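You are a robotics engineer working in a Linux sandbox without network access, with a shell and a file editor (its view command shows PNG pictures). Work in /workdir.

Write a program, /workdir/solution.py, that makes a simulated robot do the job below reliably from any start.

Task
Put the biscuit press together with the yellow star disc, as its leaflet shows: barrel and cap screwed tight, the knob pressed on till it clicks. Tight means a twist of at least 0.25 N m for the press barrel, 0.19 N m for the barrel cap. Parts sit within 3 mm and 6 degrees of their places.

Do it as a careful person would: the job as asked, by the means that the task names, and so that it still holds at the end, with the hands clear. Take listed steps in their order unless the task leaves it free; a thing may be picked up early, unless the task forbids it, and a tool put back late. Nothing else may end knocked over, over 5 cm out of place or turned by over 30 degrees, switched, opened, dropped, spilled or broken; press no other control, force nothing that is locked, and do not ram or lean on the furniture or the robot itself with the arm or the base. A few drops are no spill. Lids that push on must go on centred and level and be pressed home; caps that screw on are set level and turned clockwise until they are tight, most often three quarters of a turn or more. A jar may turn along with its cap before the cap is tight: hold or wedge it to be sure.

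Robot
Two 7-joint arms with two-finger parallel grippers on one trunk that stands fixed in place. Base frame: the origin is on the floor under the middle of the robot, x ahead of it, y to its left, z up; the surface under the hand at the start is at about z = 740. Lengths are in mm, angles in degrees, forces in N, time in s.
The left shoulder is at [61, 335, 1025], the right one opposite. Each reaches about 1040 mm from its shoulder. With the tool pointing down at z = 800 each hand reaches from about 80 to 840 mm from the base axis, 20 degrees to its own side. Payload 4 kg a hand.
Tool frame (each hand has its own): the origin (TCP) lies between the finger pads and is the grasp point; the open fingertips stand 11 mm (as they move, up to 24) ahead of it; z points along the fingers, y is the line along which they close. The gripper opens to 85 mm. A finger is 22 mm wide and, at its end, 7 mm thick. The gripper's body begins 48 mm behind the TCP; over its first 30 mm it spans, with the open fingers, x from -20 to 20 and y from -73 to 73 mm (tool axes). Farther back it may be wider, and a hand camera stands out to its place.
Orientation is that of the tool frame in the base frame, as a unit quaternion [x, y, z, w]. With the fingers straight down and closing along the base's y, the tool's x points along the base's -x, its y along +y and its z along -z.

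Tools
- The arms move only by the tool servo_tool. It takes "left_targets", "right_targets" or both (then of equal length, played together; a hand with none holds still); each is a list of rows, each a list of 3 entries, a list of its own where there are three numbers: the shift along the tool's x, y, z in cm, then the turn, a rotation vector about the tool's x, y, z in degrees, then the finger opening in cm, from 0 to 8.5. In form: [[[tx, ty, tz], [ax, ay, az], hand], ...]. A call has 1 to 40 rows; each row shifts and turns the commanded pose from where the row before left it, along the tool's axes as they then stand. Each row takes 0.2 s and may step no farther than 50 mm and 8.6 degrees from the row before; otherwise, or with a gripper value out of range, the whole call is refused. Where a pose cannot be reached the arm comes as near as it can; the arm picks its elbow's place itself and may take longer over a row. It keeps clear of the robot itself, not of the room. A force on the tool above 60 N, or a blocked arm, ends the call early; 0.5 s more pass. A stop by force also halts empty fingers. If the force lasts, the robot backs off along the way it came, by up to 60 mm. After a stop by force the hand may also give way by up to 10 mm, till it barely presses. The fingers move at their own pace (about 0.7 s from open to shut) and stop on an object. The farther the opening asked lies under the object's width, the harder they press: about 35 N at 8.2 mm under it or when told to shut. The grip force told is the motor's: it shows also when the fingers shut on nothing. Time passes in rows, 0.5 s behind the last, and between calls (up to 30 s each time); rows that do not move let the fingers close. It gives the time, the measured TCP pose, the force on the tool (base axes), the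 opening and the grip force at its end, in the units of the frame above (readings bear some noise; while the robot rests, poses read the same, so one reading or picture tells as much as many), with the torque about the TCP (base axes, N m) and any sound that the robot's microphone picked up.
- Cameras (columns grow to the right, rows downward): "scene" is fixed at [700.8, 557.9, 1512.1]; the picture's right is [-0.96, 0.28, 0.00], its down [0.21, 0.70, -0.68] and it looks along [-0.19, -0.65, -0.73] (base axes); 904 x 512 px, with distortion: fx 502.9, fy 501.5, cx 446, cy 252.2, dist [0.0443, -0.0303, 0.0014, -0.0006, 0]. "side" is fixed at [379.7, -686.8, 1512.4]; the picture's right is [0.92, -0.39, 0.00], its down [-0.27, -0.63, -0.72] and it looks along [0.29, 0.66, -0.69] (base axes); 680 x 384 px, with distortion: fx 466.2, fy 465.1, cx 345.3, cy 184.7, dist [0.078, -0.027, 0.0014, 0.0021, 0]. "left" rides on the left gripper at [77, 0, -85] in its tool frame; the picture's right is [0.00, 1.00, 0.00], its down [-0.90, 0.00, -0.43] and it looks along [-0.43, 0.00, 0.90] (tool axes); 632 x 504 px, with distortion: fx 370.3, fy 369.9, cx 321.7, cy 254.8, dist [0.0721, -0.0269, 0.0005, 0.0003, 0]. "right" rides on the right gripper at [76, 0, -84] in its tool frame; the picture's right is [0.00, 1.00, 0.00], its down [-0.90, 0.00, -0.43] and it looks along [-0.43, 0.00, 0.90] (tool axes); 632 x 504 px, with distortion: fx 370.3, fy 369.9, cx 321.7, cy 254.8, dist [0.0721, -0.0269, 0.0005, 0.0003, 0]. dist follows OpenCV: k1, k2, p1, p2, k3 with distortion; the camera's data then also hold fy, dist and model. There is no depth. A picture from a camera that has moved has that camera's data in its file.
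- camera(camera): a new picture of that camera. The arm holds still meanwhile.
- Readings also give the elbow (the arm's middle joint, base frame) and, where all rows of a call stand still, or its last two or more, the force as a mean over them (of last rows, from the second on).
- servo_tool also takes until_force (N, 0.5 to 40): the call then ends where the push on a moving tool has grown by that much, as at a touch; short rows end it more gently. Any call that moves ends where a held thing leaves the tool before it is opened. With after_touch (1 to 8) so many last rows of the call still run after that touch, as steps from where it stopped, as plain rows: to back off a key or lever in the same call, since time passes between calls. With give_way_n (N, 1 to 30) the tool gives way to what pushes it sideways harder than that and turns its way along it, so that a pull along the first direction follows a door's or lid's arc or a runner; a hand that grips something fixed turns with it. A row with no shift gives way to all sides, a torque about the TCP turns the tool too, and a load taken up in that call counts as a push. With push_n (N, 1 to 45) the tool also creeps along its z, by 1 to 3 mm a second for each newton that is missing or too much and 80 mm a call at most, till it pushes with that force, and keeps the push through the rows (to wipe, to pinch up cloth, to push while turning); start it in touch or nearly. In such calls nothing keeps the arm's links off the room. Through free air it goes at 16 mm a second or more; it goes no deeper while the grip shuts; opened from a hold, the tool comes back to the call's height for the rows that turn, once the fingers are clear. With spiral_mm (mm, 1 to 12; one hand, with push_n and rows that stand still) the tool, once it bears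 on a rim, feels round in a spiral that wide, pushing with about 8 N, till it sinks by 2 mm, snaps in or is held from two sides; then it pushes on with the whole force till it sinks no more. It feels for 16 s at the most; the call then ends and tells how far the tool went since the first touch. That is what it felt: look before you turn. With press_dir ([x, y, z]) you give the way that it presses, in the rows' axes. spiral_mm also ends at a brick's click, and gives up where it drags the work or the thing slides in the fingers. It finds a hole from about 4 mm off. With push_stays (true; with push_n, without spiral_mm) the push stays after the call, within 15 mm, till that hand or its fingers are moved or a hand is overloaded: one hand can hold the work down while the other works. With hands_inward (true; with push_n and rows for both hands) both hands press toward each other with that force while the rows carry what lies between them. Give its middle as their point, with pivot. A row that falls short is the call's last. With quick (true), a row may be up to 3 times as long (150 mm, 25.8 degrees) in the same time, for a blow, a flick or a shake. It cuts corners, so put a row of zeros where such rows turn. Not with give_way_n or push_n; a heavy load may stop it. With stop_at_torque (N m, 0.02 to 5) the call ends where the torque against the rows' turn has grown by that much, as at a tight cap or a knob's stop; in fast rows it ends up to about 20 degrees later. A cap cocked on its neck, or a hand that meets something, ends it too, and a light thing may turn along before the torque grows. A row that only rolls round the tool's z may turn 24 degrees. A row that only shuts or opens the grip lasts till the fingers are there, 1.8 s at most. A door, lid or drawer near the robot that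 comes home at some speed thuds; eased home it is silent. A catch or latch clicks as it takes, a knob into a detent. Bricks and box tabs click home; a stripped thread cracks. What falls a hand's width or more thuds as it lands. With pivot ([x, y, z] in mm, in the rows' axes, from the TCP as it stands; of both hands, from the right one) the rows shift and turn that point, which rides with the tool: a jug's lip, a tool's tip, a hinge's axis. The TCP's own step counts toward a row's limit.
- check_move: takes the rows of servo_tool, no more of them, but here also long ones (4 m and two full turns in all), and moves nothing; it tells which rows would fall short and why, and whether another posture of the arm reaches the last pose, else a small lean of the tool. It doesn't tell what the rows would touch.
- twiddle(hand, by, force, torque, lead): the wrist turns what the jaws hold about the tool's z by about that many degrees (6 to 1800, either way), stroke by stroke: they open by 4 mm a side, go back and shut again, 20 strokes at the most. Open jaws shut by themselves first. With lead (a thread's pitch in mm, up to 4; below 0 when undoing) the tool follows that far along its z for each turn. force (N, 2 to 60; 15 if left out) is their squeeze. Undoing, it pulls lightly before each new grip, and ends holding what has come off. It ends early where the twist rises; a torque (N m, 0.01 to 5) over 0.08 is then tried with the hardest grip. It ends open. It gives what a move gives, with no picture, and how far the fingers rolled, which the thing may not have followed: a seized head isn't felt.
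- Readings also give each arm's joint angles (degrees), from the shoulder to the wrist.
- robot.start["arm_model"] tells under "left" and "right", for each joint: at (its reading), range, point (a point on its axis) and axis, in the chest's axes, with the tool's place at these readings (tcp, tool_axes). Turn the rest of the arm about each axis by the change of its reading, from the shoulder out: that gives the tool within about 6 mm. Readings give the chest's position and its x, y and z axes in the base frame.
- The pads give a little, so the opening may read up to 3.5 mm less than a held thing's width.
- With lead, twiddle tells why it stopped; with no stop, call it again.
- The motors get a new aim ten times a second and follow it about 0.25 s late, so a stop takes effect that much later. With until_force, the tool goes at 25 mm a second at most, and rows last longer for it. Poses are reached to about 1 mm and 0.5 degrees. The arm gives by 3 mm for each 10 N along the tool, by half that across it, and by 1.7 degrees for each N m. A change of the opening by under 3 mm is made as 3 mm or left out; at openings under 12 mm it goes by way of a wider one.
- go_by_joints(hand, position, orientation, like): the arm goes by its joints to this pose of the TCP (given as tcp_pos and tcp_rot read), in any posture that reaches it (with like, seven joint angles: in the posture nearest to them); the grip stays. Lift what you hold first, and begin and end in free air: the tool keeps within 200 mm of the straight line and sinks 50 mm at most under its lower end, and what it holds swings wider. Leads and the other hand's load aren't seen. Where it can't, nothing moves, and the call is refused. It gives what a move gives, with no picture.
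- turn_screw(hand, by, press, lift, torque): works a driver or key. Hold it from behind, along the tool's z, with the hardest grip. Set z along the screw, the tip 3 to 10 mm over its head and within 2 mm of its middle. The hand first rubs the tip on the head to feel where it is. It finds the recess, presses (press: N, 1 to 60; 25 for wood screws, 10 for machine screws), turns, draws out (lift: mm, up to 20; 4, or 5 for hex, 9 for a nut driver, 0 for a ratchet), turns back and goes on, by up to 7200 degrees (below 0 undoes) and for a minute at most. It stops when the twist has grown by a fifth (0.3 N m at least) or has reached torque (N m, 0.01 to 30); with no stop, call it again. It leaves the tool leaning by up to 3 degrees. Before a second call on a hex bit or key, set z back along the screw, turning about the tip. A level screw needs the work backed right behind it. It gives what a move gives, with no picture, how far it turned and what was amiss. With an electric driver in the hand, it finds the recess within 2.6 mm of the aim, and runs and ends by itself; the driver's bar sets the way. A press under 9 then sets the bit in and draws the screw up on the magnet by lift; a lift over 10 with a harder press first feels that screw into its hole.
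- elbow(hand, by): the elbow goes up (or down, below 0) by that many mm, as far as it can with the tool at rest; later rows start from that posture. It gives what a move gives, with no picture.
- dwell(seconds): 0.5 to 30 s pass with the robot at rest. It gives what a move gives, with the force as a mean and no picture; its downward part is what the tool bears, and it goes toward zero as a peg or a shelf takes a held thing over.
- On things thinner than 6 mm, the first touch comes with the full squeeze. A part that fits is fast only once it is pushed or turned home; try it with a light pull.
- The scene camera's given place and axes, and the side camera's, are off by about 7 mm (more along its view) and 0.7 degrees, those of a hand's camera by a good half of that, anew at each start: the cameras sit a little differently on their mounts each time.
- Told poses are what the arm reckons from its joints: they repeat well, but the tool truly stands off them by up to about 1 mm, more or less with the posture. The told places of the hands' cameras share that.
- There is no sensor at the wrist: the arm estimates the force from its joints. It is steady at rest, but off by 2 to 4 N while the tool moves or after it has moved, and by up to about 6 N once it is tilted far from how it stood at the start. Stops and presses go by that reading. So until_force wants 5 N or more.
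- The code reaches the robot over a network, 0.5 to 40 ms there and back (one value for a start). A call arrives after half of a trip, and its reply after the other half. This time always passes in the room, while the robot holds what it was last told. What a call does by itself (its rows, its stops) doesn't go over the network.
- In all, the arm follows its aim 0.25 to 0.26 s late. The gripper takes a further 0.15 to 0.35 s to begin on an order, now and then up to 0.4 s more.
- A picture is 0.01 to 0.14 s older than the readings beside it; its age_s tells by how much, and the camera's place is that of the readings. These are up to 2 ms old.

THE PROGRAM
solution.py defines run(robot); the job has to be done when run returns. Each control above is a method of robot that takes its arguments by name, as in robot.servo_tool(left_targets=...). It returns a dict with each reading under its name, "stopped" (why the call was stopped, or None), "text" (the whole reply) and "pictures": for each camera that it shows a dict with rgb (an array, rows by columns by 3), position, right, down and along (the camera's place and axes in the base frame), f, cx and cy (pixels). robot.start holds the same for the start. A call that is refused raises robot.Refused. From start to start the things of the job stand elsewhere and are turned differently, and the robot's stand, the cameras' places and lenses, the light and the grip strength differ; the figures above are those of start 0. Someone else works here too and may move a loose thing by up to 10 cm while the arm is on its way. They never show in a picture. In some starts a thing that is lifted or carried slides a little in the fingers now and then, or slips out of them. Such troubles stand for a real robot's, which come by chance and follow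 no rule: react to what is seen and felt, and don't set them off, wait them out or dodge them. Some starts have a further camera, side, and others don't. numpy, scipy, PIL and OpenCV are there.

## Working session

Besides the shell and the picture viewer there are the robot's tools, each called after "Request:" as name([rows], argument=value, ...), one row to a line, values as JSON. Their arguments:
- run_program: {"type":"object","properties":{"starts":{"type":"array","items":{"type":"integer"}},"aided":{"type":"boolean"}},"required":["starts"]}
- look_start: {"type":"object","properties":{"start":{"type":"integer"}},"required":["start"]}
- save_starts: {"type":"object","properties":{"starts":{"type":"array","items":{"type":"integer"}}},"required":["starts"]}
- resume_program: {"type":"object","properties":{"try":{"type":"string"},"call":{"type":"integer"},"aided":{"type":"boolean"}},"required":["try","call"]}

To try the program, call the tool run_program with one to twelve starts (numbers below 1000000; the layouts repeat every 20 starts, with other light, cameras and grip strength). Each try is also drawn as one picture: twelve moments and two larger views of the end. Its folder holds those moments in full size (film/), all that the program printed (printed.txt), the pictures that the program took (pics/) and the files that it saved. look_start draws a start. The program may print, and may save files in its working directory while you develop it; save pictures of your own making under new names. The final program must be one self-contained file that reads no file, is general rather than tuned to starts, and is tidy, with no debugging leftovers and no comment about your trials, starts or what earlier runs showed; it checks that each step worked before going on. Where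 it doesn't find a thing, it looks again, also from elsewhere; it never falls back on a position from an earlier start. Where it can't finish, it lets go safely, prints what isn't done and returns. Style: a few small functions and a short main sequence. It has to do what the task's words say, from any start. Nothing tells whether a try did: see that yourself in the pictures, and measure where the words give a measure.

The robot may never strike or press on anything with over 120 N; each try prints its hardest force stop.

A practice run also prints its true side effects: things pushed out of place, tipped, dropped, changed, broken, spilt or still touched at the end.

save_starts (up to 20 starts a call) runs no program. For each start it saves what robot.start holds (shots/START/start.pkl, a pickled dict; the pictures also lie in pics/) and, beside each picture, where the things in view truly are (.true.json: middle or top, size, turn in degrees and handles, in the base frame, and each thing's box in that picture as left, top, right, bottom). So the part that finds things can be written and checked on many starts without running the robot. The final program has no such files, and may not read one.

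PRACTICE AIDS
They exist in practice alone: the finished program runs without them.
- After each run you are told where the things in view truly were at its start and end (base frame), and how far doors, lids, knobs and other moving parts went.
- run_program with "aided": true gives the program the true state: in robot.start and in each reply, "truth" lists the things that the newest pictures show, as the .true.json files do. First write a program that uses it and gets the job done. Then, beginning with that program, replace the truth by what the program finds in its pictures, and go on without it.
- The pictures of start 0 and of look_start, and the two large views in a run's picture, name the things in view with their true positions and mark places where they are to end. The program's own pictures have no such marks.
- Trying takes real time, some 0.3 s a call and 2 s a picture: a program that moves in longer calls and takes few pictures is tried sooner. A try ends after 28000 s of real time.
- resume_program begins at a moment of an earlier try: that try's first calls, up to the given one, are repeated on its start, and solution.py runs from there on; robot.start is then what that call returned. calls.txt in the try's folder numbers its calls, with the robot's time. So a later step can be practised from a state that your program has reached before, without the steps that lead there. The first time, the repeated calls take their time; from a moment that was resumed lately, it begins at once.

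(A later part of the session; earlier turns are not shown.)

View /tmp/m526.png

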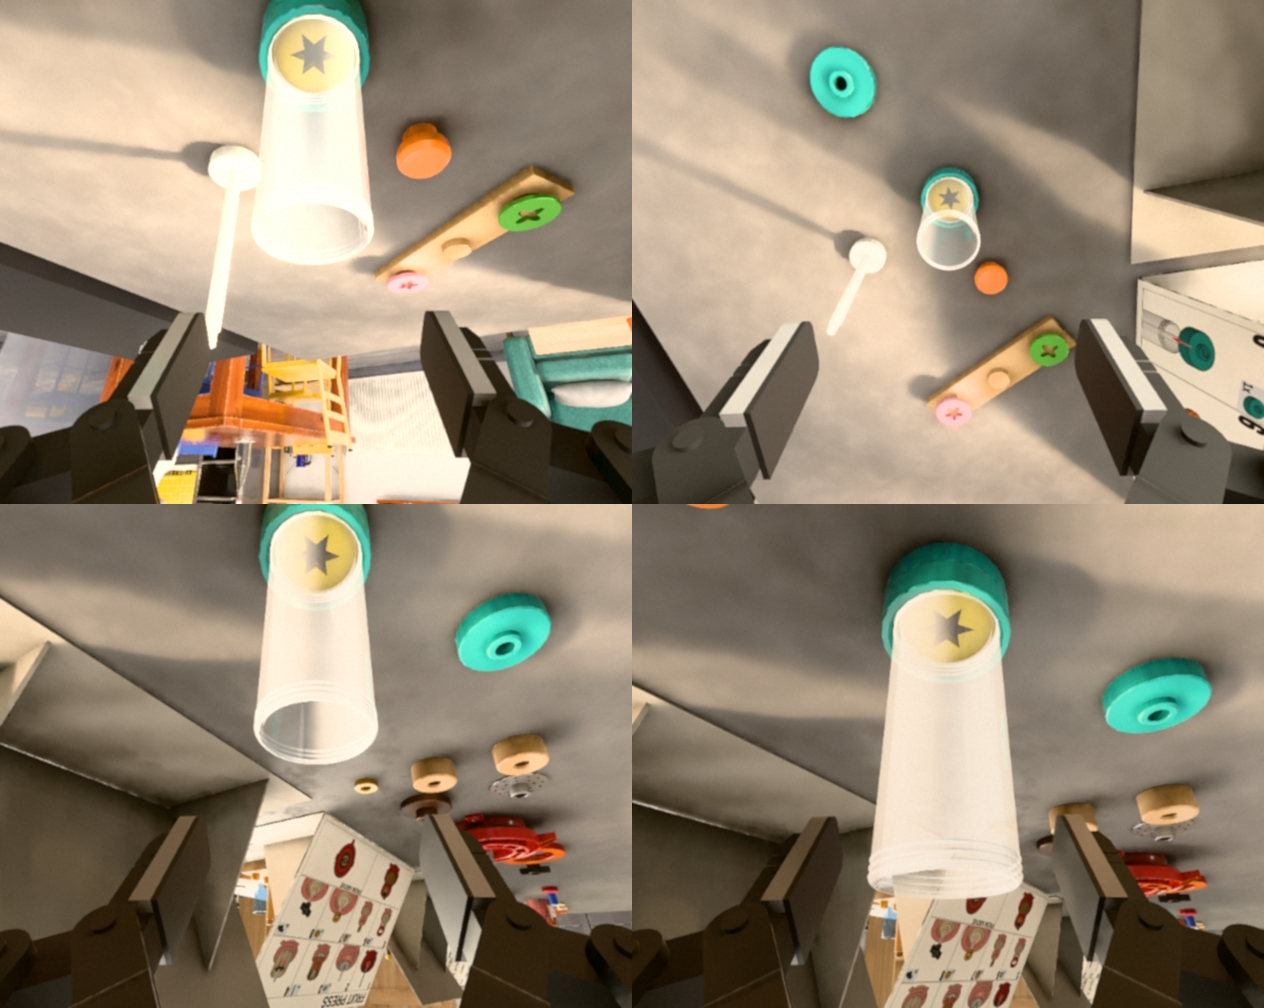

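Request:
run_program(starts=[532,533,534,535,536,537,538,539,4046,81232,333303,777725])

```text
start 532: the program ran to its end; ended at 866 s after 463 calls; force stops 0; side effects: none; picture: runs/080_start532/film.png
truly, at the start (base frame, mm): biscuit press foot middle [506.0, -210.0, 752.0], turned -87.0 degrees; yellow star disc middle [625.0, -125.0, 761.0], turned 90.0 degrees; press plunger middle [579.0, 195.0, 813.0], turned -123.0 degrees; press barrel middle [700.0, 246.0, 763.0], turned 168.0 degrees; barrel cap middle [702.0, 72.0, 750.0], turned 155.0 degrees; plunger knob middle [558.0, 94.0, 754.0], turned -96.0 degrees; pink flower disc middle [547.0, -125.0, 761.0], turned 90.0 degrees; disc rest middle [625.0, -125.0, 749.0], turned -180.0 degrees; green clover disc middle [703.0, -125.0, 761.0], turned 90.0 degrees; pressing block middle [530.0, 485.0, 752.0], turned 90.0 degrees; pressing block middle [620.0, 485.0, 752.0], turned 90.0 degrees; biscuit press leaflet middle [873.0, -193.0, 873.0], turned -86.0 degrees; carton leaflet middle [886.0, 280.0, 873.0], turned 90.0 degrees; thrust collar middle [705.0, 485.0, 744.0], turned 90.0 degrees
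truly, at the end (base frame, mm): biscuit press foot middle [399.0, 46.0, 752.0], turned -50.0 degrees; yellow star disc middle [399.0, 45.0, 754.0], turned 155.0 degrees; press plunger middle [399.0, 45.0, 830.0], turned 171.0 degrees; press barrel middle [399.0, 46.0, 814.0], turned -86.0 degrees; barrel cap middle [399.0, 46.0, 872.0], turned 86.0 degrees; plunger knob middle [399.0, 45.0, 909.0], turned -110.0 degrees; pressing block middle [530.0, 485.0, 752.0], turned 90.0 degrees; strainer plate middle [540.0, 590.0, 748.0], turned 90.0 degrees; thrust collar middle [705.0, 485.0, 744.0], turned 90.0 degrees
truly, parts that move: brown carton front top flap turns from 90 (shut) to 0 (open) degrees: 0 at the start, 0 to 0 on the way, 0 at the end; brown carton left top flap turns from 90 (shut) to 0 (open) degrees: 0 at the start, 0 to 0 on the way, 0 at the end
Trouble: the barrel does not meet the thread, so its other end goes down.
Trouble: the plunger slipped out of the fingers.
Trouble: the cap slipped out of the fingers.
The press is put together.

start 533: the program ran to its end; ended at 700 s after 386 calls; force stops 0; side effects: none; picture: runs/080_start533/film.png
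truly, at the start (base frame, mm): biscuit press foot middle [547.0, -154.0, 752.0], turned -142.0 degrees; yellow star disc middle [531.0, -261.0, 761.0], turned 102.0 degrees; press plunger middle [628.0, 115.0, 813.0], turned -107.0 degrees; press barrel middle [625.0, 218.0, 763.0], turned -23.0 degrees; barrel cap middle [377.0, -114.0, 750.0], turned -88.0 degrees; plunger knob middle [692.0, -45.0, 754.0], turned -115.0 degrees; pink flower disc middle [455.0, -277.0, 761.0], turned 102.0 degrees; disc rest middle [531.0, -261.0, 749.0], turned -168.0 degrees; green clover disc middle [607.0, -245.0, 761.0], turned 102.0 degrees; pressing block middle [530.0, 385.0, 752.0], turned 90.0 degrees
truly, at the end (base frame, mm): biscuit press foot middle [483.0, 5.0, 752.0], turned -133.0 degrees; yellow star disc middle [484.0, 5.0, 754.0], turned -179.0 degrees; press plunger middle [484.0, 5.0, 830.0], turned -131.0 degrees; press barrel middle [483.0, 5.0, 814.0], turned 99.0 degrees; barrel cap middle [483.0, 5.0, 872.0], turned -62.0 degrees; plunger knob middle [484.0, 5.0, 909.0], turned -136.0 degrees; strainer plate middle [540.0, 490.0, 748.0], turned 90.0 degrees; pressing block middle [530.0, 385.0, 752.0], turned 90.0 degrees; pink flower disc middle [455.0, -277.0, 761.0], turned 102.0 degrees; pressing block middle [620.0, 385.0, 752.0], turned 90.0 degrees; pressing plate middle [660.0, 490.0, 753.0], turned 90.0 degrees; disc rest middle [531.0, -261.0, 749.0], turned -168.0 degrees; thrust collar middle [705.0, 385.0, 744.0], turned 90.0 degrees; green clover disc middle [607.0, -245.0, 761.0], turned 102.0 degrees
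truly, parts that move: brown carton front top flap turns from 90 (shut) to 0 (open) degrees: 0 at the start, 0 to 0 on the way, 0 at the end; brown carton back top flap turns from 90 (shut) to 0 (open) degrees: 0 at the start, 0 to 0 on the way, 0 at the end; brown carton left top flap turns from 90 (shut) to 0 (open) degrees: 0 at the start, 0 to 0 on the way, 0 at the end
Trouble: the barrel does not meet the thread, so its other end goes down.
The press is put together.

start 534: the program ran to its end; ended at 746 s after 403 calls; force stops 0; side effects: none; picture: runs/080_start534/film.png
truly, at the start (base frame, mm): biscuit press foot middle [672.0, 91.0, 752.0], turned -158.0 degrees; yellow star disc middle [620.0, -234.0, 761.0], turned 96.0 degrees; press plunger middle [572.0, 49.0, 813.0], turned 110.0 degrees; press barrel middle [353.0, 21.0, 763.0], turned -169.0 degrees; barrel cap middle [686.0, -122.0, 750.0], turned -62.0 degrees; plunger knob middle [468.0, 126.0, 754.0], turned 40.0 degrees; pink flower disc middle [543.0, -241.0, 761.0], turned 96.0 degrees; disc rest middle [620.0, -234.0, 749.0], turned -174.0 degrees; green clover disc middle [698.0, -226.0, 761.0], turned 96.0 degrees; pressing block middle [530.0, 385.0, 752.0], turned 90.0 degrees; biscuit press leaflet middle [859.0, -271.0, 873.0], turned -94.0 degrees; pressing block middle [620.0, 385.0, 752.0], turned 90.0 degrees
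truly, at the end (base frame, mm): biscuit press foot middle [499.0, -12.0, 752.0], turned 86.0 degrees; yellow star disc middle [500.0, -13.0, 754.0], turned 41.0 degrees; press plunger middle [499.0, -11.0, 830.0], turned 110.0 degrees; press barrel middle [499.0, -12.0, 814.0], turned 117.0 degrees; barrel cap middle [499.0, -12.0, 872.0], turned -90.0 degrees; plunger knob middle [499.0, -11.0, 909.0], turned 36.0 degrees; strainer plate middle [540.0, 490.0, 748.0], turned 90.0 degrees; pressing block middle [530.0, 385.0, 752.0], turned 90.0 degrees; pressing block middle [620.0, 385.0, 752.0], turned 90.0 degrees; pressing plate middle [660.0, 490.0, 753.0], turned 90.0 degrees; pink flower disc middle [543.0, -241.0, 761.0], turned 96.0 degrees; thrust collar middle [705.0, 385.0, 744.0], turned 90.0 degrees; disc rest middle [620.0, -234.0, 749.0], turned -174.0 degrees
Trouble: the foot is no longer where it was.
Trouble: the barrel does not meet the thread, so its other end goes down.
The press is put together.

start 535: the program ran to its end; ended at 842 s after 461 calls; force stops 0; side effects: none; picture: runs/080_start535/film.png
truly, at the start (base frame, mm): biscuit press foot middle [635.0, 23.0, 752.0], turned 68.0 degrees; yellow star disc middle [614.0, -368.0, 761.0], turned 66.0 degrees; press plunger middle [764.0, -122.0, 813.0], turned -178.0 degrees; press barrel middle [620.0, -151.0, 763.0], turned -37.0 degrees; barrel cap middle [507.0, -159.0, 750.0], turned 81.0 degrees; plunger knob middle [523.0, 51.0, 754.0], turned 121.0 degrees; pink flower disc middle [543.0, -336.0, 761.0], turned 66.0 degrees; disc rest middle [614.0, -368.0, 749.0], turned 156.0 degrees; pressing block middle [580.0, 285.0, 752.0], turned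 90.0 degrees; green clover disc middle [686.0, -399.0, 761.0], turned 66.0 degrees; pressing block middle [670.0, 285.0, 752.0], turned 90.0 degrees; strainer plate middle [590.0, 390.0, 748.0], turned 90.0 degrees
truly, at the end (base frame, mm): biscuit press foot middle [395.0, -4.0, 752.0], turned 108.0 degrees; yellow star disc middle [396.0, -4.0, 754.0], turned 117.0 degrees; press plunger middle [395.0, -5.0, 830.0], turned 132.0 degrees; press barrel middle [395.0, -4.0, 814.0], turned -38.0 degrees; barrel cap middle [395.0, -4.0, 872.0], turned 84.0 degrees; plunger knob middle [395.0, -5.0, 909.0], turned 112.0 degrees; pink flower disc middle [543.0, -336.0, 761.0], turned 66.0 degrees; disc rest middle [614.0, -368.0, 749.0], turned 156.0 degrees; pressing block middle [580.0, 285.0, 752.0], turned 90.0 degrees; green clover disc middle [686.0, -399.0, 761.0], turned 66.0 degrees; pressing plate middle [710.0, 390.0, 753.0], turned 90.0 degrees; pressing block middle [670.0, 285.0, 752.0], turned 90.0 degrees
truly, parts that move: brown carton back top flap turns from 90 (shut) to 0 (open) degrees: 0 at the start, 0 to 0 on the way, 0 at the end
Trouble: the barrel does not meet the thread, so its other end goes down.
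Trouble: the barrel slipped out of the fingers.
Trouble: the barrel does not meet the thread, so its other end goes down.
The press is put together.

start 536: the program ran to its end; ended at 719 s after 388 calls; force stops 0; side effects: none; picture: runs/080_start536/film.png
truly, at the start (base frame, mm): biscuit press foot middle [736.0, 152.0, 752.0], turned -119.0 degrees; yellow star disc middle [619.0, -260.0, 761.0], turned 87.0 degrees; press plunger middle [629.0, -71.0, 813.0], turned 162.0 degrees; press barrel middle [741.0, -81.0, 763.0], turned -8.0 degrees; barrel cap middle [612.0, 107.0, 750.0], turned 41.0 degrees; plunger knob middle [814.0, -162.0, 754.0], turned -20.0 degrees; pink flower disc middle [541.0, -255.0, 761.0], turned 87.0 degrees; disc rest middle [619.0, -260.0, 749.0], turned 177.0 degrees; green clover disc middle [697.0, -264.0, 761.0], turned 87.0 degrees; pressing block middle [630.0, 385.0, 752.0], turned 90.0 degrees; strainer plate middle [640.0, 490.0, 748.0], turned 90.0 degrees; pressing block middle [720.0, 385.0, 752.0], turned 90.0 degrees
truly, at the end (base frame, mm): biscuit press foot middle [453.0, -9.0, 752.0], turned -28.0 degrees; yellow star disc middle [453.0, -9.0, 754.0], turned 174.0 degrees; press plunger middle [453.0, -8.0, 830.0], turned 131.0 degrees; press barrel middle [453.0, -9.0, 814.0], turned 121.0 degrees; barrel cap middle [453.0, -9.0, 872.0], turned 67.0 degrees; plunger knob middle [453.0, -8.0, 909.0], turned -100.0 degrees; strainer plate middle [640.0, 490.0, 748.0], turned 90.0 degrees; pressing block middle [630.0, 385.0, 752.0], turned 90.0 degrees; pink flower disc middle [541.0, -255.0, 761.0], turned 87.0 degrees; pressing block middle [720.0, 385.0, 752.0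], turned 90.0 degrees; disc rest middle [619.0, -260.0, 749.0], turned 177.0 degrees; pressing plate middle [760.0, 490.0, 753.0], turned 90.0 degrees; green clover disc middle [697.0, -264.0, 761.0], turned 87.0 degrees
truly, parts that move: brown carton front top flap turns from 90 (shut) to 0 (open) degrees: 0 at the start, 0 to 0 on the way, 0 at the end
Trouble: the views of the foot do not agree.
The press is put together.

start 537: the program ran to its end; ended at 657 s after 332 calls; force stops 0; side effects: none; picture: runs/080_start537/film.png
truly, at the start (base frame, mm): biscuit press foot middle [715.0, -80.0, 752.0], turned -99.0 degrees; yellow star disc middle [551.0, -278.0, 761.0], turned 59.0 degrees; press plunger middle [620.0, -69.0, 813.0], turned 171.0 degrees; press barrel middle [496.0, -96.0, 763.0], turned -19.0 degrees; barrel cap middle [544.0, 38.0, 750.0], turned -70.0 degrees; plunger knob middle [542.0, 117.0, 754.0], turned -43.0 degrees; pink flower disc middle [485.0, -237.0, 761.0], turned 59.0 degrees; disc rest middle [551.0, -278.0, 749.0], turned 149.0 degrees; green clover disc middle [618.0, -318.0, 761.0], turned 59.0 degrees; biscuit press leaflet middle [894.0, -260.0, 873.0], turned -90.0 degrees; pressing block middle [530.0, 385.0, 752.0], turned 90.0 degrees
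truly, at the end (base frame, mm): biscuit press foot middle [401.0, 33.0, 752.0], turned 44.0 degrees; yellow star disc middle [402.0, 33.0, 754.0], turned 177.0 degrees; press plunger middle [402.0, 33.0, 830.0], turned 111.0 degrees; press barrel middle [401.0, 33.0, 814.0], turned -136.0 degrees; barrel cap middle [401.0, 33.0, 872.0], turned -73.0 degrees; plunger knob middle [402.0, 33.0, 909.0], turned -55.0 degrees; strainer plate middle [540.0, 490.0, 748.0], turned 90.0 degrees; pressing block middle [530.0, 385.0, 752.0], turned 90.0 degrees; pressing block middle [620.0, 385.0, 752.0], turned 90.0 degrees; pressing plate middle [660.0, 490.0, 753.0], turned 90.0 degrees; green clover disc middle [618.0, -318.0, 761.0], turned 59.0 degrees; disc rest middle [551.0, -278.0, 749.0], turned 149.0 degrees; pink flower disc middle [485.0, -237.0, 761.0], turned 59.0 degrees; thrust collar middle [705.0, 385.0, 744.0], turned 90.0 degrees
The press is put together.

start 538: the program ran to its end; ended at 750 s after 424 calls; force stops 0; side effects: none; picture: runs/080_start538/film.png
truly, at the start (base frame, mm): biscuit press foot middle [638.0, -70.0, 752.0], turned -174.0 degrees; yellow star disc middle [589.0, -244.0, 761.0], turned 83.0 degrees; press plunger middle [460.0, 160.0, 813.0], turned 159.0 degrees; press barrel middle [525.0, -57.0, 763.0], turned -86.0 degrees; barrel cap middle [712.0, 221.0, 750.0], turned -59.0 degrees; plunger knob middle [514.0, 66.0, 754.0], turned -58.0 degrees; pink flower disc middle [511.0, -234.0, 761.0], turned 83.0 degrees; disc rest middle [589.0, -244.0, 749.0], turned 173.0 degrees; green clover disc middle [666.0, -253.0, 761.0], turned 83.0 degrees; pressing block middle [530.0, 385.0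, 752.0], turned 90.0 degrees; pressing block middle [620.0, 385.0, 752.0], turned 90.0 degrees; strainer plate middle [540.0, 490.0, 748.0], turned 90.0 degrees; thrust collar middle [705.0, 385.0, 744.0], turned 90.0 degrees; pressing plate middle [660.0, 490.0, 753.0], turned 90.0 degrees; biscuit press leaflet middle [891.0, -260.0, 873.0], turned -90.0 degrees
truly, at the end (base frame, mm): biscuit press foot middle [405.0, -4.0, 752.0], turned -142.0 degrees; yellow star disc middle [405.0, -3.0, 754.0], turned -126.0 degrees; press plunger middle [406.0, -4.0, 830.0], turned 144.0 degrees; press barrel middle [405.0, -4.0, 814.0], turned -26.0 degrees; barrel cap middle [405.0, -4.0, 872.0], turned 26.0 degrees; plunger knob middle [406.0, -4.0, 909.0], turned -72.0 degrees; strainer plate middle [540.0, 490.0, 748.0], turned 90.0 degrees; pressing block middle [530.0, 385.0, 752.0], turned 90.0 degrees; pressing block middle [620.0, 385.0, 752.0], turned 90.0 degrees; pressing plate middle [660.0, 490.0, 753.0], turned 90.0 degrees; pink flower disc middle [511.0, -234.0, 761.0], turned 83.0 degrees; thrust collar middle [705.0, 385.0, 744.0], turned 90.0 degrees; disc rest middle [589.0, -244.0, 749.0], turned 173.0 degrees; green clover disc middle [666.0, -253.0, 761.0], turned 83.0 degrees
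Trouble: the yellow disc slipped out of the fingers.
Trouble: the barrel does not sit well in the fingers.
Trouble: the barrel does not lie as it did.
Trouble: the barrel slipped out of the fingers.
Trouble: the barrel slipped out of the fingers.
The press is put together.

start 539: the program ran to its end; ended at 584 s after 309 calls; force stops 0; side effects: none; picture: runs/080_start539/film.png
truly, at the start (base frame, mm): biscuit press foot middle [582.0, -16.0, 752.0], turned -180.0 degrees; yellow star disc middle [581.0, -219.0, 761.0], turned 122.0 degrees; press plunger middle [552.0, -100.0, 813.0], turned -84.0 degrees; press barrel middle [638.0, 259.0, 763.0], turned 161.0 degrees; barrel cap middle [434.0, -52.0, 750.0], turned 84.0 degrees; plunger knob middle [589.0, 84.0, 754.0], turned -12.0 degrees; pink flower disc middle [515.0, -261.0, 761.0], turned 122.0 degrees; disc rest middle [581.0, -219.0, 749.0], turned -148.0 degrees; green clover disc middle [647.0, -178.0, 761.0], turned 122.0 degrees; pressing block middle [530.0, 435.0, 752.0], turned 90.0 degrees
truly, at the end (base frame, mm): biscuit press foot middle [439.0, 109.0, 752.0], turned -162.0 degrees; yellow star disc middle [439.0, 110.0, 754.0], turned 158.0 degrees; press plunger middle [440.0, 109.0, 830.0], turned -74.0 degrees; press barrel middle [439.0, 109.0, 814.0], turned 135.0 degrees; barrel cap middle [439.0, 109.0, 872.0], turned 135.0 degrees; plunger knob middle [440.0, 109.0, 909.0], turned -6.0 degrees; pressing block middle [530.0, 435.0, 752.0], turned 90.0 degrees; strainer plate middle [540.0, 540.0, 748.0], turned 90.0 degrees; pressing block middle [620.0, 435.0, 752.0], turned 90.0 degrees; pressing plate middle [660.0, 540.0, 753.0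], turned 90.0 degrees; pink flower disc middle [515.0, -261.0, 761.0], turned 122.0 degrees; disc rest middle [581.0, -219.0, 749.0], turned -148.0 degrees
The press is put together.

start 4046: the program ran to its end; ended at 747 s after 410 calls; force stops 0; side effects: none; picture: runs/080_start4046/film.png
truly, at the start (base frame, mm): biscuit press foot middle [609.0, 11.0, 752.0], turned 109.0 degrees; yellow star disc middle [620.0, -213.0, 761.0], turned 122.0 degrees; press plunger middle [497.0, -16.0, 813.0], turned 99.0 degrees; press barrel middle [746.0, -57.0, 763.0], turned -68.0 degrees; barrel cap middle [523.0, 157.0, 750.0], turned 176.0 degrees; plunger knob middle [630.0, -62.0, 754.0], turned -98.0 degrees; pink flower disc middle [554.0, -254.0, 761.0], turned 122.0 degrees; disc rest middle [620.0, -213.0, 749.0], turned -148.0 degrees; green clover disc middle [686.0, -172.0, 761.0], turned 122.0 degrees; pressing block middle [530.0, 335.0, 752.0], turned 90.0 degrees; pressing block middle [620.0, 335.0, 752.0], turned 90.0 degrees; strainer plate middle [540.0, 440.0, 748.0], turned 90.0 degrees; thrust collar middle [705.0, 335.0, 744.0], turned 90.0 degrees; pressing plate middle [660.0, 440.0, 753.0], turned 90.0 degrees; biscuit press leaflet middle [894.0, -310.0, 873.0], turned -90.0 degrees
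truly, at the end (base frame, mm): biscuit press foot middle [599.0, 35.0, 752.0], turned 102.0 degrees; yellow star disc middle [598.0, 35.0, 754.0], turned 131.0 degrees; press plunger middle [599.0, 34.0, 830.0], turned 113.0 degrees; press barrel middle [599.0, 35.0, 814.0], turned 27.0 degrees; barrel cap middle [599.0, 35.0, 872.0], turned 160.0 degrees; plunger knob middle [599.0, 34.0, 909.0], turned -90.0 degrees; strainer plate middle [540.0, 440.0, 748.0], turned 90.0 degrees; pressing block middle [530.0, 335.0, 752.0], turned 90.0 degrees; pressing plate middle [660.0, 440.0, 753.0], turned 90.0 degrees; pressing block middle [620.0, 335.0, 752.0], turned 90.0 degrees; pink flower disc middle [554.0, -254.0, 761.0], turned 122.0 degrees; thrust collar middle [705.0, 335.0, 744.0], turned 90.0 degrees; disc rest middle [620.0, -213.0, 749.0], turned -148.0 degrees
truly, parts that move: brown carton back top flap turns from 90 (shut) to 0 (open) degrees: 0 at the start, 0 to 0 on the way, 0 at the end; brown carton front top flap turns from 90 (shut) to 0 (open) degrees: 0 at the start, 0 to 0 on the way, 0 at the end
Trouble: the barrel does not meet the thread, so its other end goes down.
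The press is put together.

start 81232: the program ran to its end; ended at 804 s after 469 calls; force stops 0; side effects: none; picture: runs/080_start81232/film.png
truly, at the start (base frame, mm): biscuit press foot middle [506.0, -210.0, 752.0], turned -87.0 degrees; yellow star disc middle [625.0, -125.0, 761.0], turned 90.0 degrees; press plunger middle [579.0, 195.0, 813.0], turned -123.0 degrees; press barrel middle [700.0, 246.0, 763.0], turned 168.0 degrees; barrel cap middle [702.0, 72.0, 750.0], turned 155.0 degrees; plunger knob middle [558.0, 94.0, 754.0], turned -96.0 degrees; pink flower disc middle [547.0, -125.0, 761.0], turned 90.0 degrees; disc rest middle [625.0, -125.0, 749.0], turned -180.0 degrees; green clover disc middle [703.0, -125.0, 761.0], turned 90.0 degrees; biscuit press leaflet middle [873.0, -193.0, 873.0], turned -86.0 degrees
truly, at the end (base frame, mm): biscuit press foot middle [405.0, 59.0, 752.0], turned -82.0 degrees; yellow star disc middle [405.0, 59.0, 754.0], turned 120.0 degrees; press plunger middle [405.0, 59.0, 830.0], turned -90.0 degrees; press barrel middle [405.0, 59.0, 814.0], turned -136.0 degrees; barrel cap middle [405.0, 59.0, 872.0], turned 58.0 degrees; plunger knob middle [405.0, 59.0, 909.0], turned -110.0 degrees; pressing block middle [530.0, 485.0, 752.0], turned 90.0 degrees; strainer plate middle [540.0, 590.0, 748.0], turned 90.0 degrees; pressing block middle [620.0, 485.0, 752.0], turned 90.0 degrees; pressing plate middle [660.0, 590.0, 753.0], turned 90.0 degrees; thrust collar middle [705.0, 485.0, 744.0], turned 90.0 degrees
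truly, parts that move: brown carton front top flap turns from 90 (shut) to 0 (open) degrees: 0 at the start, 0 to 0 on the way, 0 at the end; brown carton back top flap turns from 90 (shut) to 0 (open) degrees: 0 at the start, 0 to 0 on the way, 0 at the end; brown carton left top flap turns from 90 (shut) to 0 (open) degrees: 0 at the start, 0 to 0 on the way, 0 at the end
Trouble: the views of the foot do not agree.
Trouble: the plunger does not go in.
The press is put together.

start 333303: the program ran to its end; ended at 689 s after 369 calls; force stops 0; side effects: none; picture: runs/080_start333303/film.png
truly, at the start (base frame, mm): biscuit press foot middle [668.0, -209.0, 752.0], turned 10.0 degrees; yellow star disc middle [599.0, -376.0, 761.0], turned 71.0 degrees; press plunger middle [671.0, -125.0, 813.0], turned 48.0 degrees; press barrel middle [637.0, 102.0, 763.0], turned -17.0 degrees; barrel cap middle [756.0, -211.0, 750.0], turned 110.0 degrees; plunger knob middle [519.0, -75.0, 754.0], turned 37.0 degrees; pink flower disc middle [525.0, -350.0, 761.0], turned 71.0 degrees; disc rest middle [599.0, -376.0, 749.0], turned 161.0 degrees; green clover disc middle [673.0, -402.0, 761.0], turned 71.0 degrees; pressing block middle [580.0, 285.0, 752.0], turned 90.0 degrees; biscuit press leaflet middle [927.0, -373.0, 873.0], turned -91.0 degrees
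truly, at the end (base frame, mm): biscuit press foot middle [420.0, 17.0, 752.0], turned 62.0 degrees; yellow star disc middle [421.0, 18.0, 754.0], turned 130.0 degrees; press plunger middle [421.0, 17.0, 830.0], turned 72.0 degrees; press barrel middle [420.0, 17.0, 814.0], turned 113.0 degrees; barrel cap middle [420.0, 17.0, 872.0], turned 30.0 degrees; plunger knob middle [421.0, 17.0, 909.0], turned 63.0 degrees; pink flower disc middle [525.0, -350.0, 761.0], turned 71.0 degrees; disc rest middle [599.0, -376.0, 749.0], turned 161.0 degrees; green clover disc middle [673.0, -402.0, 761.0], turned 71.0 degrees; pressing block middle [580.0, 285.0, 752.0], turned 90.0 degrees; pressing plate middle [710.0, 390.0, 753.0], turned 90.0 degrees; pressing block middle [670.0, 285.0, 752.0], turned 90.0 degrees
truly, parts that move: brown carton left top flap turns from 90 (shut) to 0 (open) degrees: 0 at the start, 0 to 0 on the way, 0 at the end
Trouble: the barrel does not meet the thread, so its other end goes down.
The press is put together.

start 777725: the program ran to its end; ended at 593 s after 309 calls; force stops 0; side effects: none; picture: runs/080_start777725/film.png
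truly, at the start (base frame, mm): biscuit press foot middle [638.0, -73.0, 752.0], turned -77.0 degrees; yellow star disc middle [694.0, -296.0, 761.0], turned 78.0 degrees; press plunger middle [778.0, 92.0, 813.0], turned -135.0 degrees; press barrel middle [494.0, -140.0, 763.0], turned -30.0 degrees; barrel cap middle [479.0, -22.0, 750.0], turned -105.0 degrees; plunger knob middle [733.0, -197.0, 754.0], turned -58.0 degrees; pink flower disc middle [617.0, -279.0, 761.0], turned 78.0 degrees; pressing block middle [580.0, 335.0, 752.0], turned 90.0 degrees; pressing block middle [670.0, 335.0, 752.0], turned 90.0 degrees; disc rest middle [694.0, -296.0, 749.0], turned 168.0 degrees; strainer plate middle [590.0, 440.0, 748.0], turned 90.0 degrees; thrust collar middle [755.0, 335.0, 744.0], turned 90.0 degrees; green clover disc middle [770.0, -313.0, 761.0], turned 78.0 degrees; pressing plate middle [710.0, 440.0, 753.0], turned 90.0 degrees
truly, at the end (base frame, mm): biscuit press foot middle [589.0, 46.0, 752.0], turned -70.0 degrees; yellow star disc middle [589.0, 46.0, 754.0], turned 119.0 degrees; press plunger middle [589.0, 46.0, 830.0], turned 180.0 degrees; press barrel middle [589.0, 46.0, 814.0], turned 128.0 degrees; barrel cap middle [589.0, 46.0, 872.0], turned -87.0 degrees; plunger knob middle [589.0, 46.0, 909.0], turned -68.0 degrees; pink flower disc middle [617.0, -279.0, 761.0], turned 78.0 degrees; pressing plate middle [710.0, 440.0, 753.0], turned 90.0 degrees; pressing block middle [670.0, 335.0, 752.0], turned 90.0 degrees; disc rest middle [694.0, -296.0, 749.0], turned 168.0 degrees; thrust collar middle [755.0, 335.0, 744.0], turned 90.0 degrees
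truly, parts that move: brown carton back top flap turns from 90 (shut) to 0 (open) degrees: 0 at the start, 0 to 0 on the way, 0 at the end; brown carton front top flap turns from 90 (shut) to 0 (open) degrees: 0 at the start, 0 to 0 on the way, 0 at the end; brown carton left top flap turns from 90 (shut) to 0 (open) degrees: 0 at the start, 0 to 0 on the way, 0 at the end
The press is put together.
```

```bash
cd /workdir; cmp solution.py /tmp/final_079.py && cmp solution.py runs/080_start777725/solution.py && echo "same as the tried build"; grep -nE "open\(|pickle|truth|_L\(|start ?[0-9]" solution.py; cat runs/079_*/printed.txt runs/080_*/printed.txt | sort | uniq -c | sort -rn; for d in runs/079_* runs/080_*; do n=$(grep -c slipped $d/printed.txt); [ $n -gt 0 ] && echo $d $n; done; ls runs/080_start81232/pics | grep png | tr '\n' ' '
```

```text
same as the tried build
     24 The press is put together.
     13 Trouble: the barrel does not meet the thread, so its other end goes down.
      6 Trouble: the barrel slipped out of the fingers.
      2 Trouble: the yellow disc slipped out of the fingers.
      2 Trouble: the views of the foot do not agree.
      2 Trouble: the foot is no longer where it was.
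      2 Trouble: the cap slipped out of the fingers.
      2 Trouble: the barrel does not lie as it did.
      1 Trouble: the yellow disc is not seen where it was.
      1 Trouble: the yellow disc does not lie as it did.
      1 Trouble: the plunger slipped out of the fingers.
      1 Trouble: the plunger does not go in.
      1 Trouble: the foot slipped out of the fingers.
      1 Trouble: the cap is no longer where it was.
      1 Trouble: the barrel is nowhere to be seen.
      1 Trouble: the barrel is not seen where it was.
      1 Trouble: the barrel is not in the press.
      1 Trouble: the barrel is no longer where it was.
      1 Trouble: the barrel does not sit well in the fingers.
runs/079_start522 2
runs/079_start523 3
runs/079_start525 1
runs/080_start532 2
runs/080_start535 1
runs/080_start538 3
000_left.png 000_right.png 000_scene.png 000_side.png 009_right.png 014_left.png 030_right.png 034_right.png 041_right.png 052_left.png 055_left.png 057_left.png 061_left.png 063_left.png 073_right.png 077_right.png 084_right.png 095_left.png 097_left.png 099_left.png 103_left.png 105_left.png 110_right.png 112_right.png 114_right.png 118_right.png 120_right.png 123_right.png 127_right.png 133_right.png 144_right.png 154_left.png 158_left.png 166_left.png 176_left.png 180_left.png 187_left.png 200_left.png 211_left.png 214_right.png 247_left.png 256_left.png 259_left.png 266_left.png 351_left.png 361_left.png 370_left.png 373_left.png 379_left.png 398_left.png 408_left.png 411_right.png 448_left.png 457_left.png 462_left.png 468_left.png 497_left.png 505_left.png 
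```

View /workdir/runs/080_start81232/film.png

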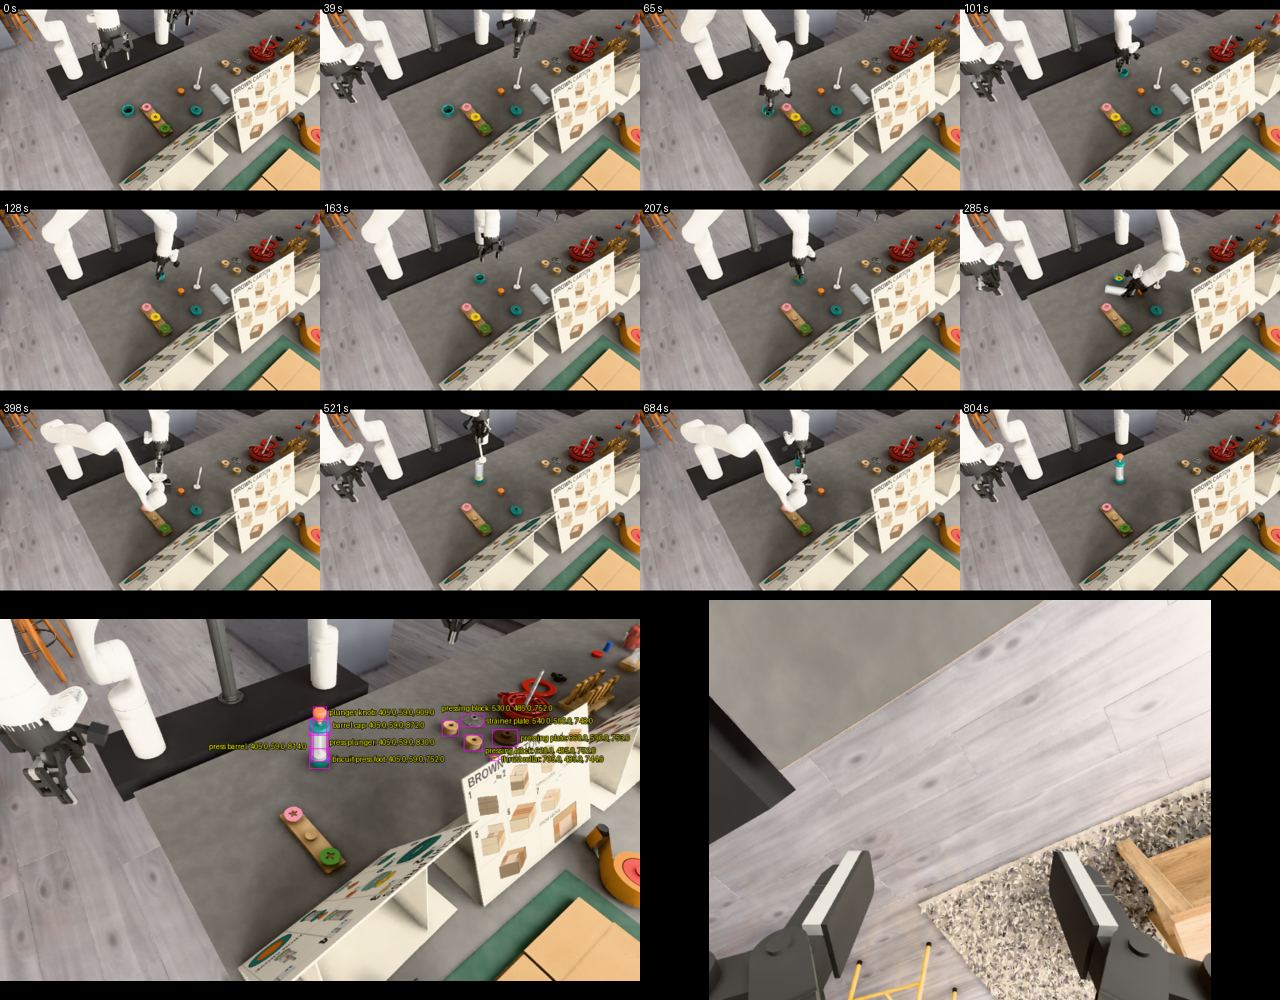

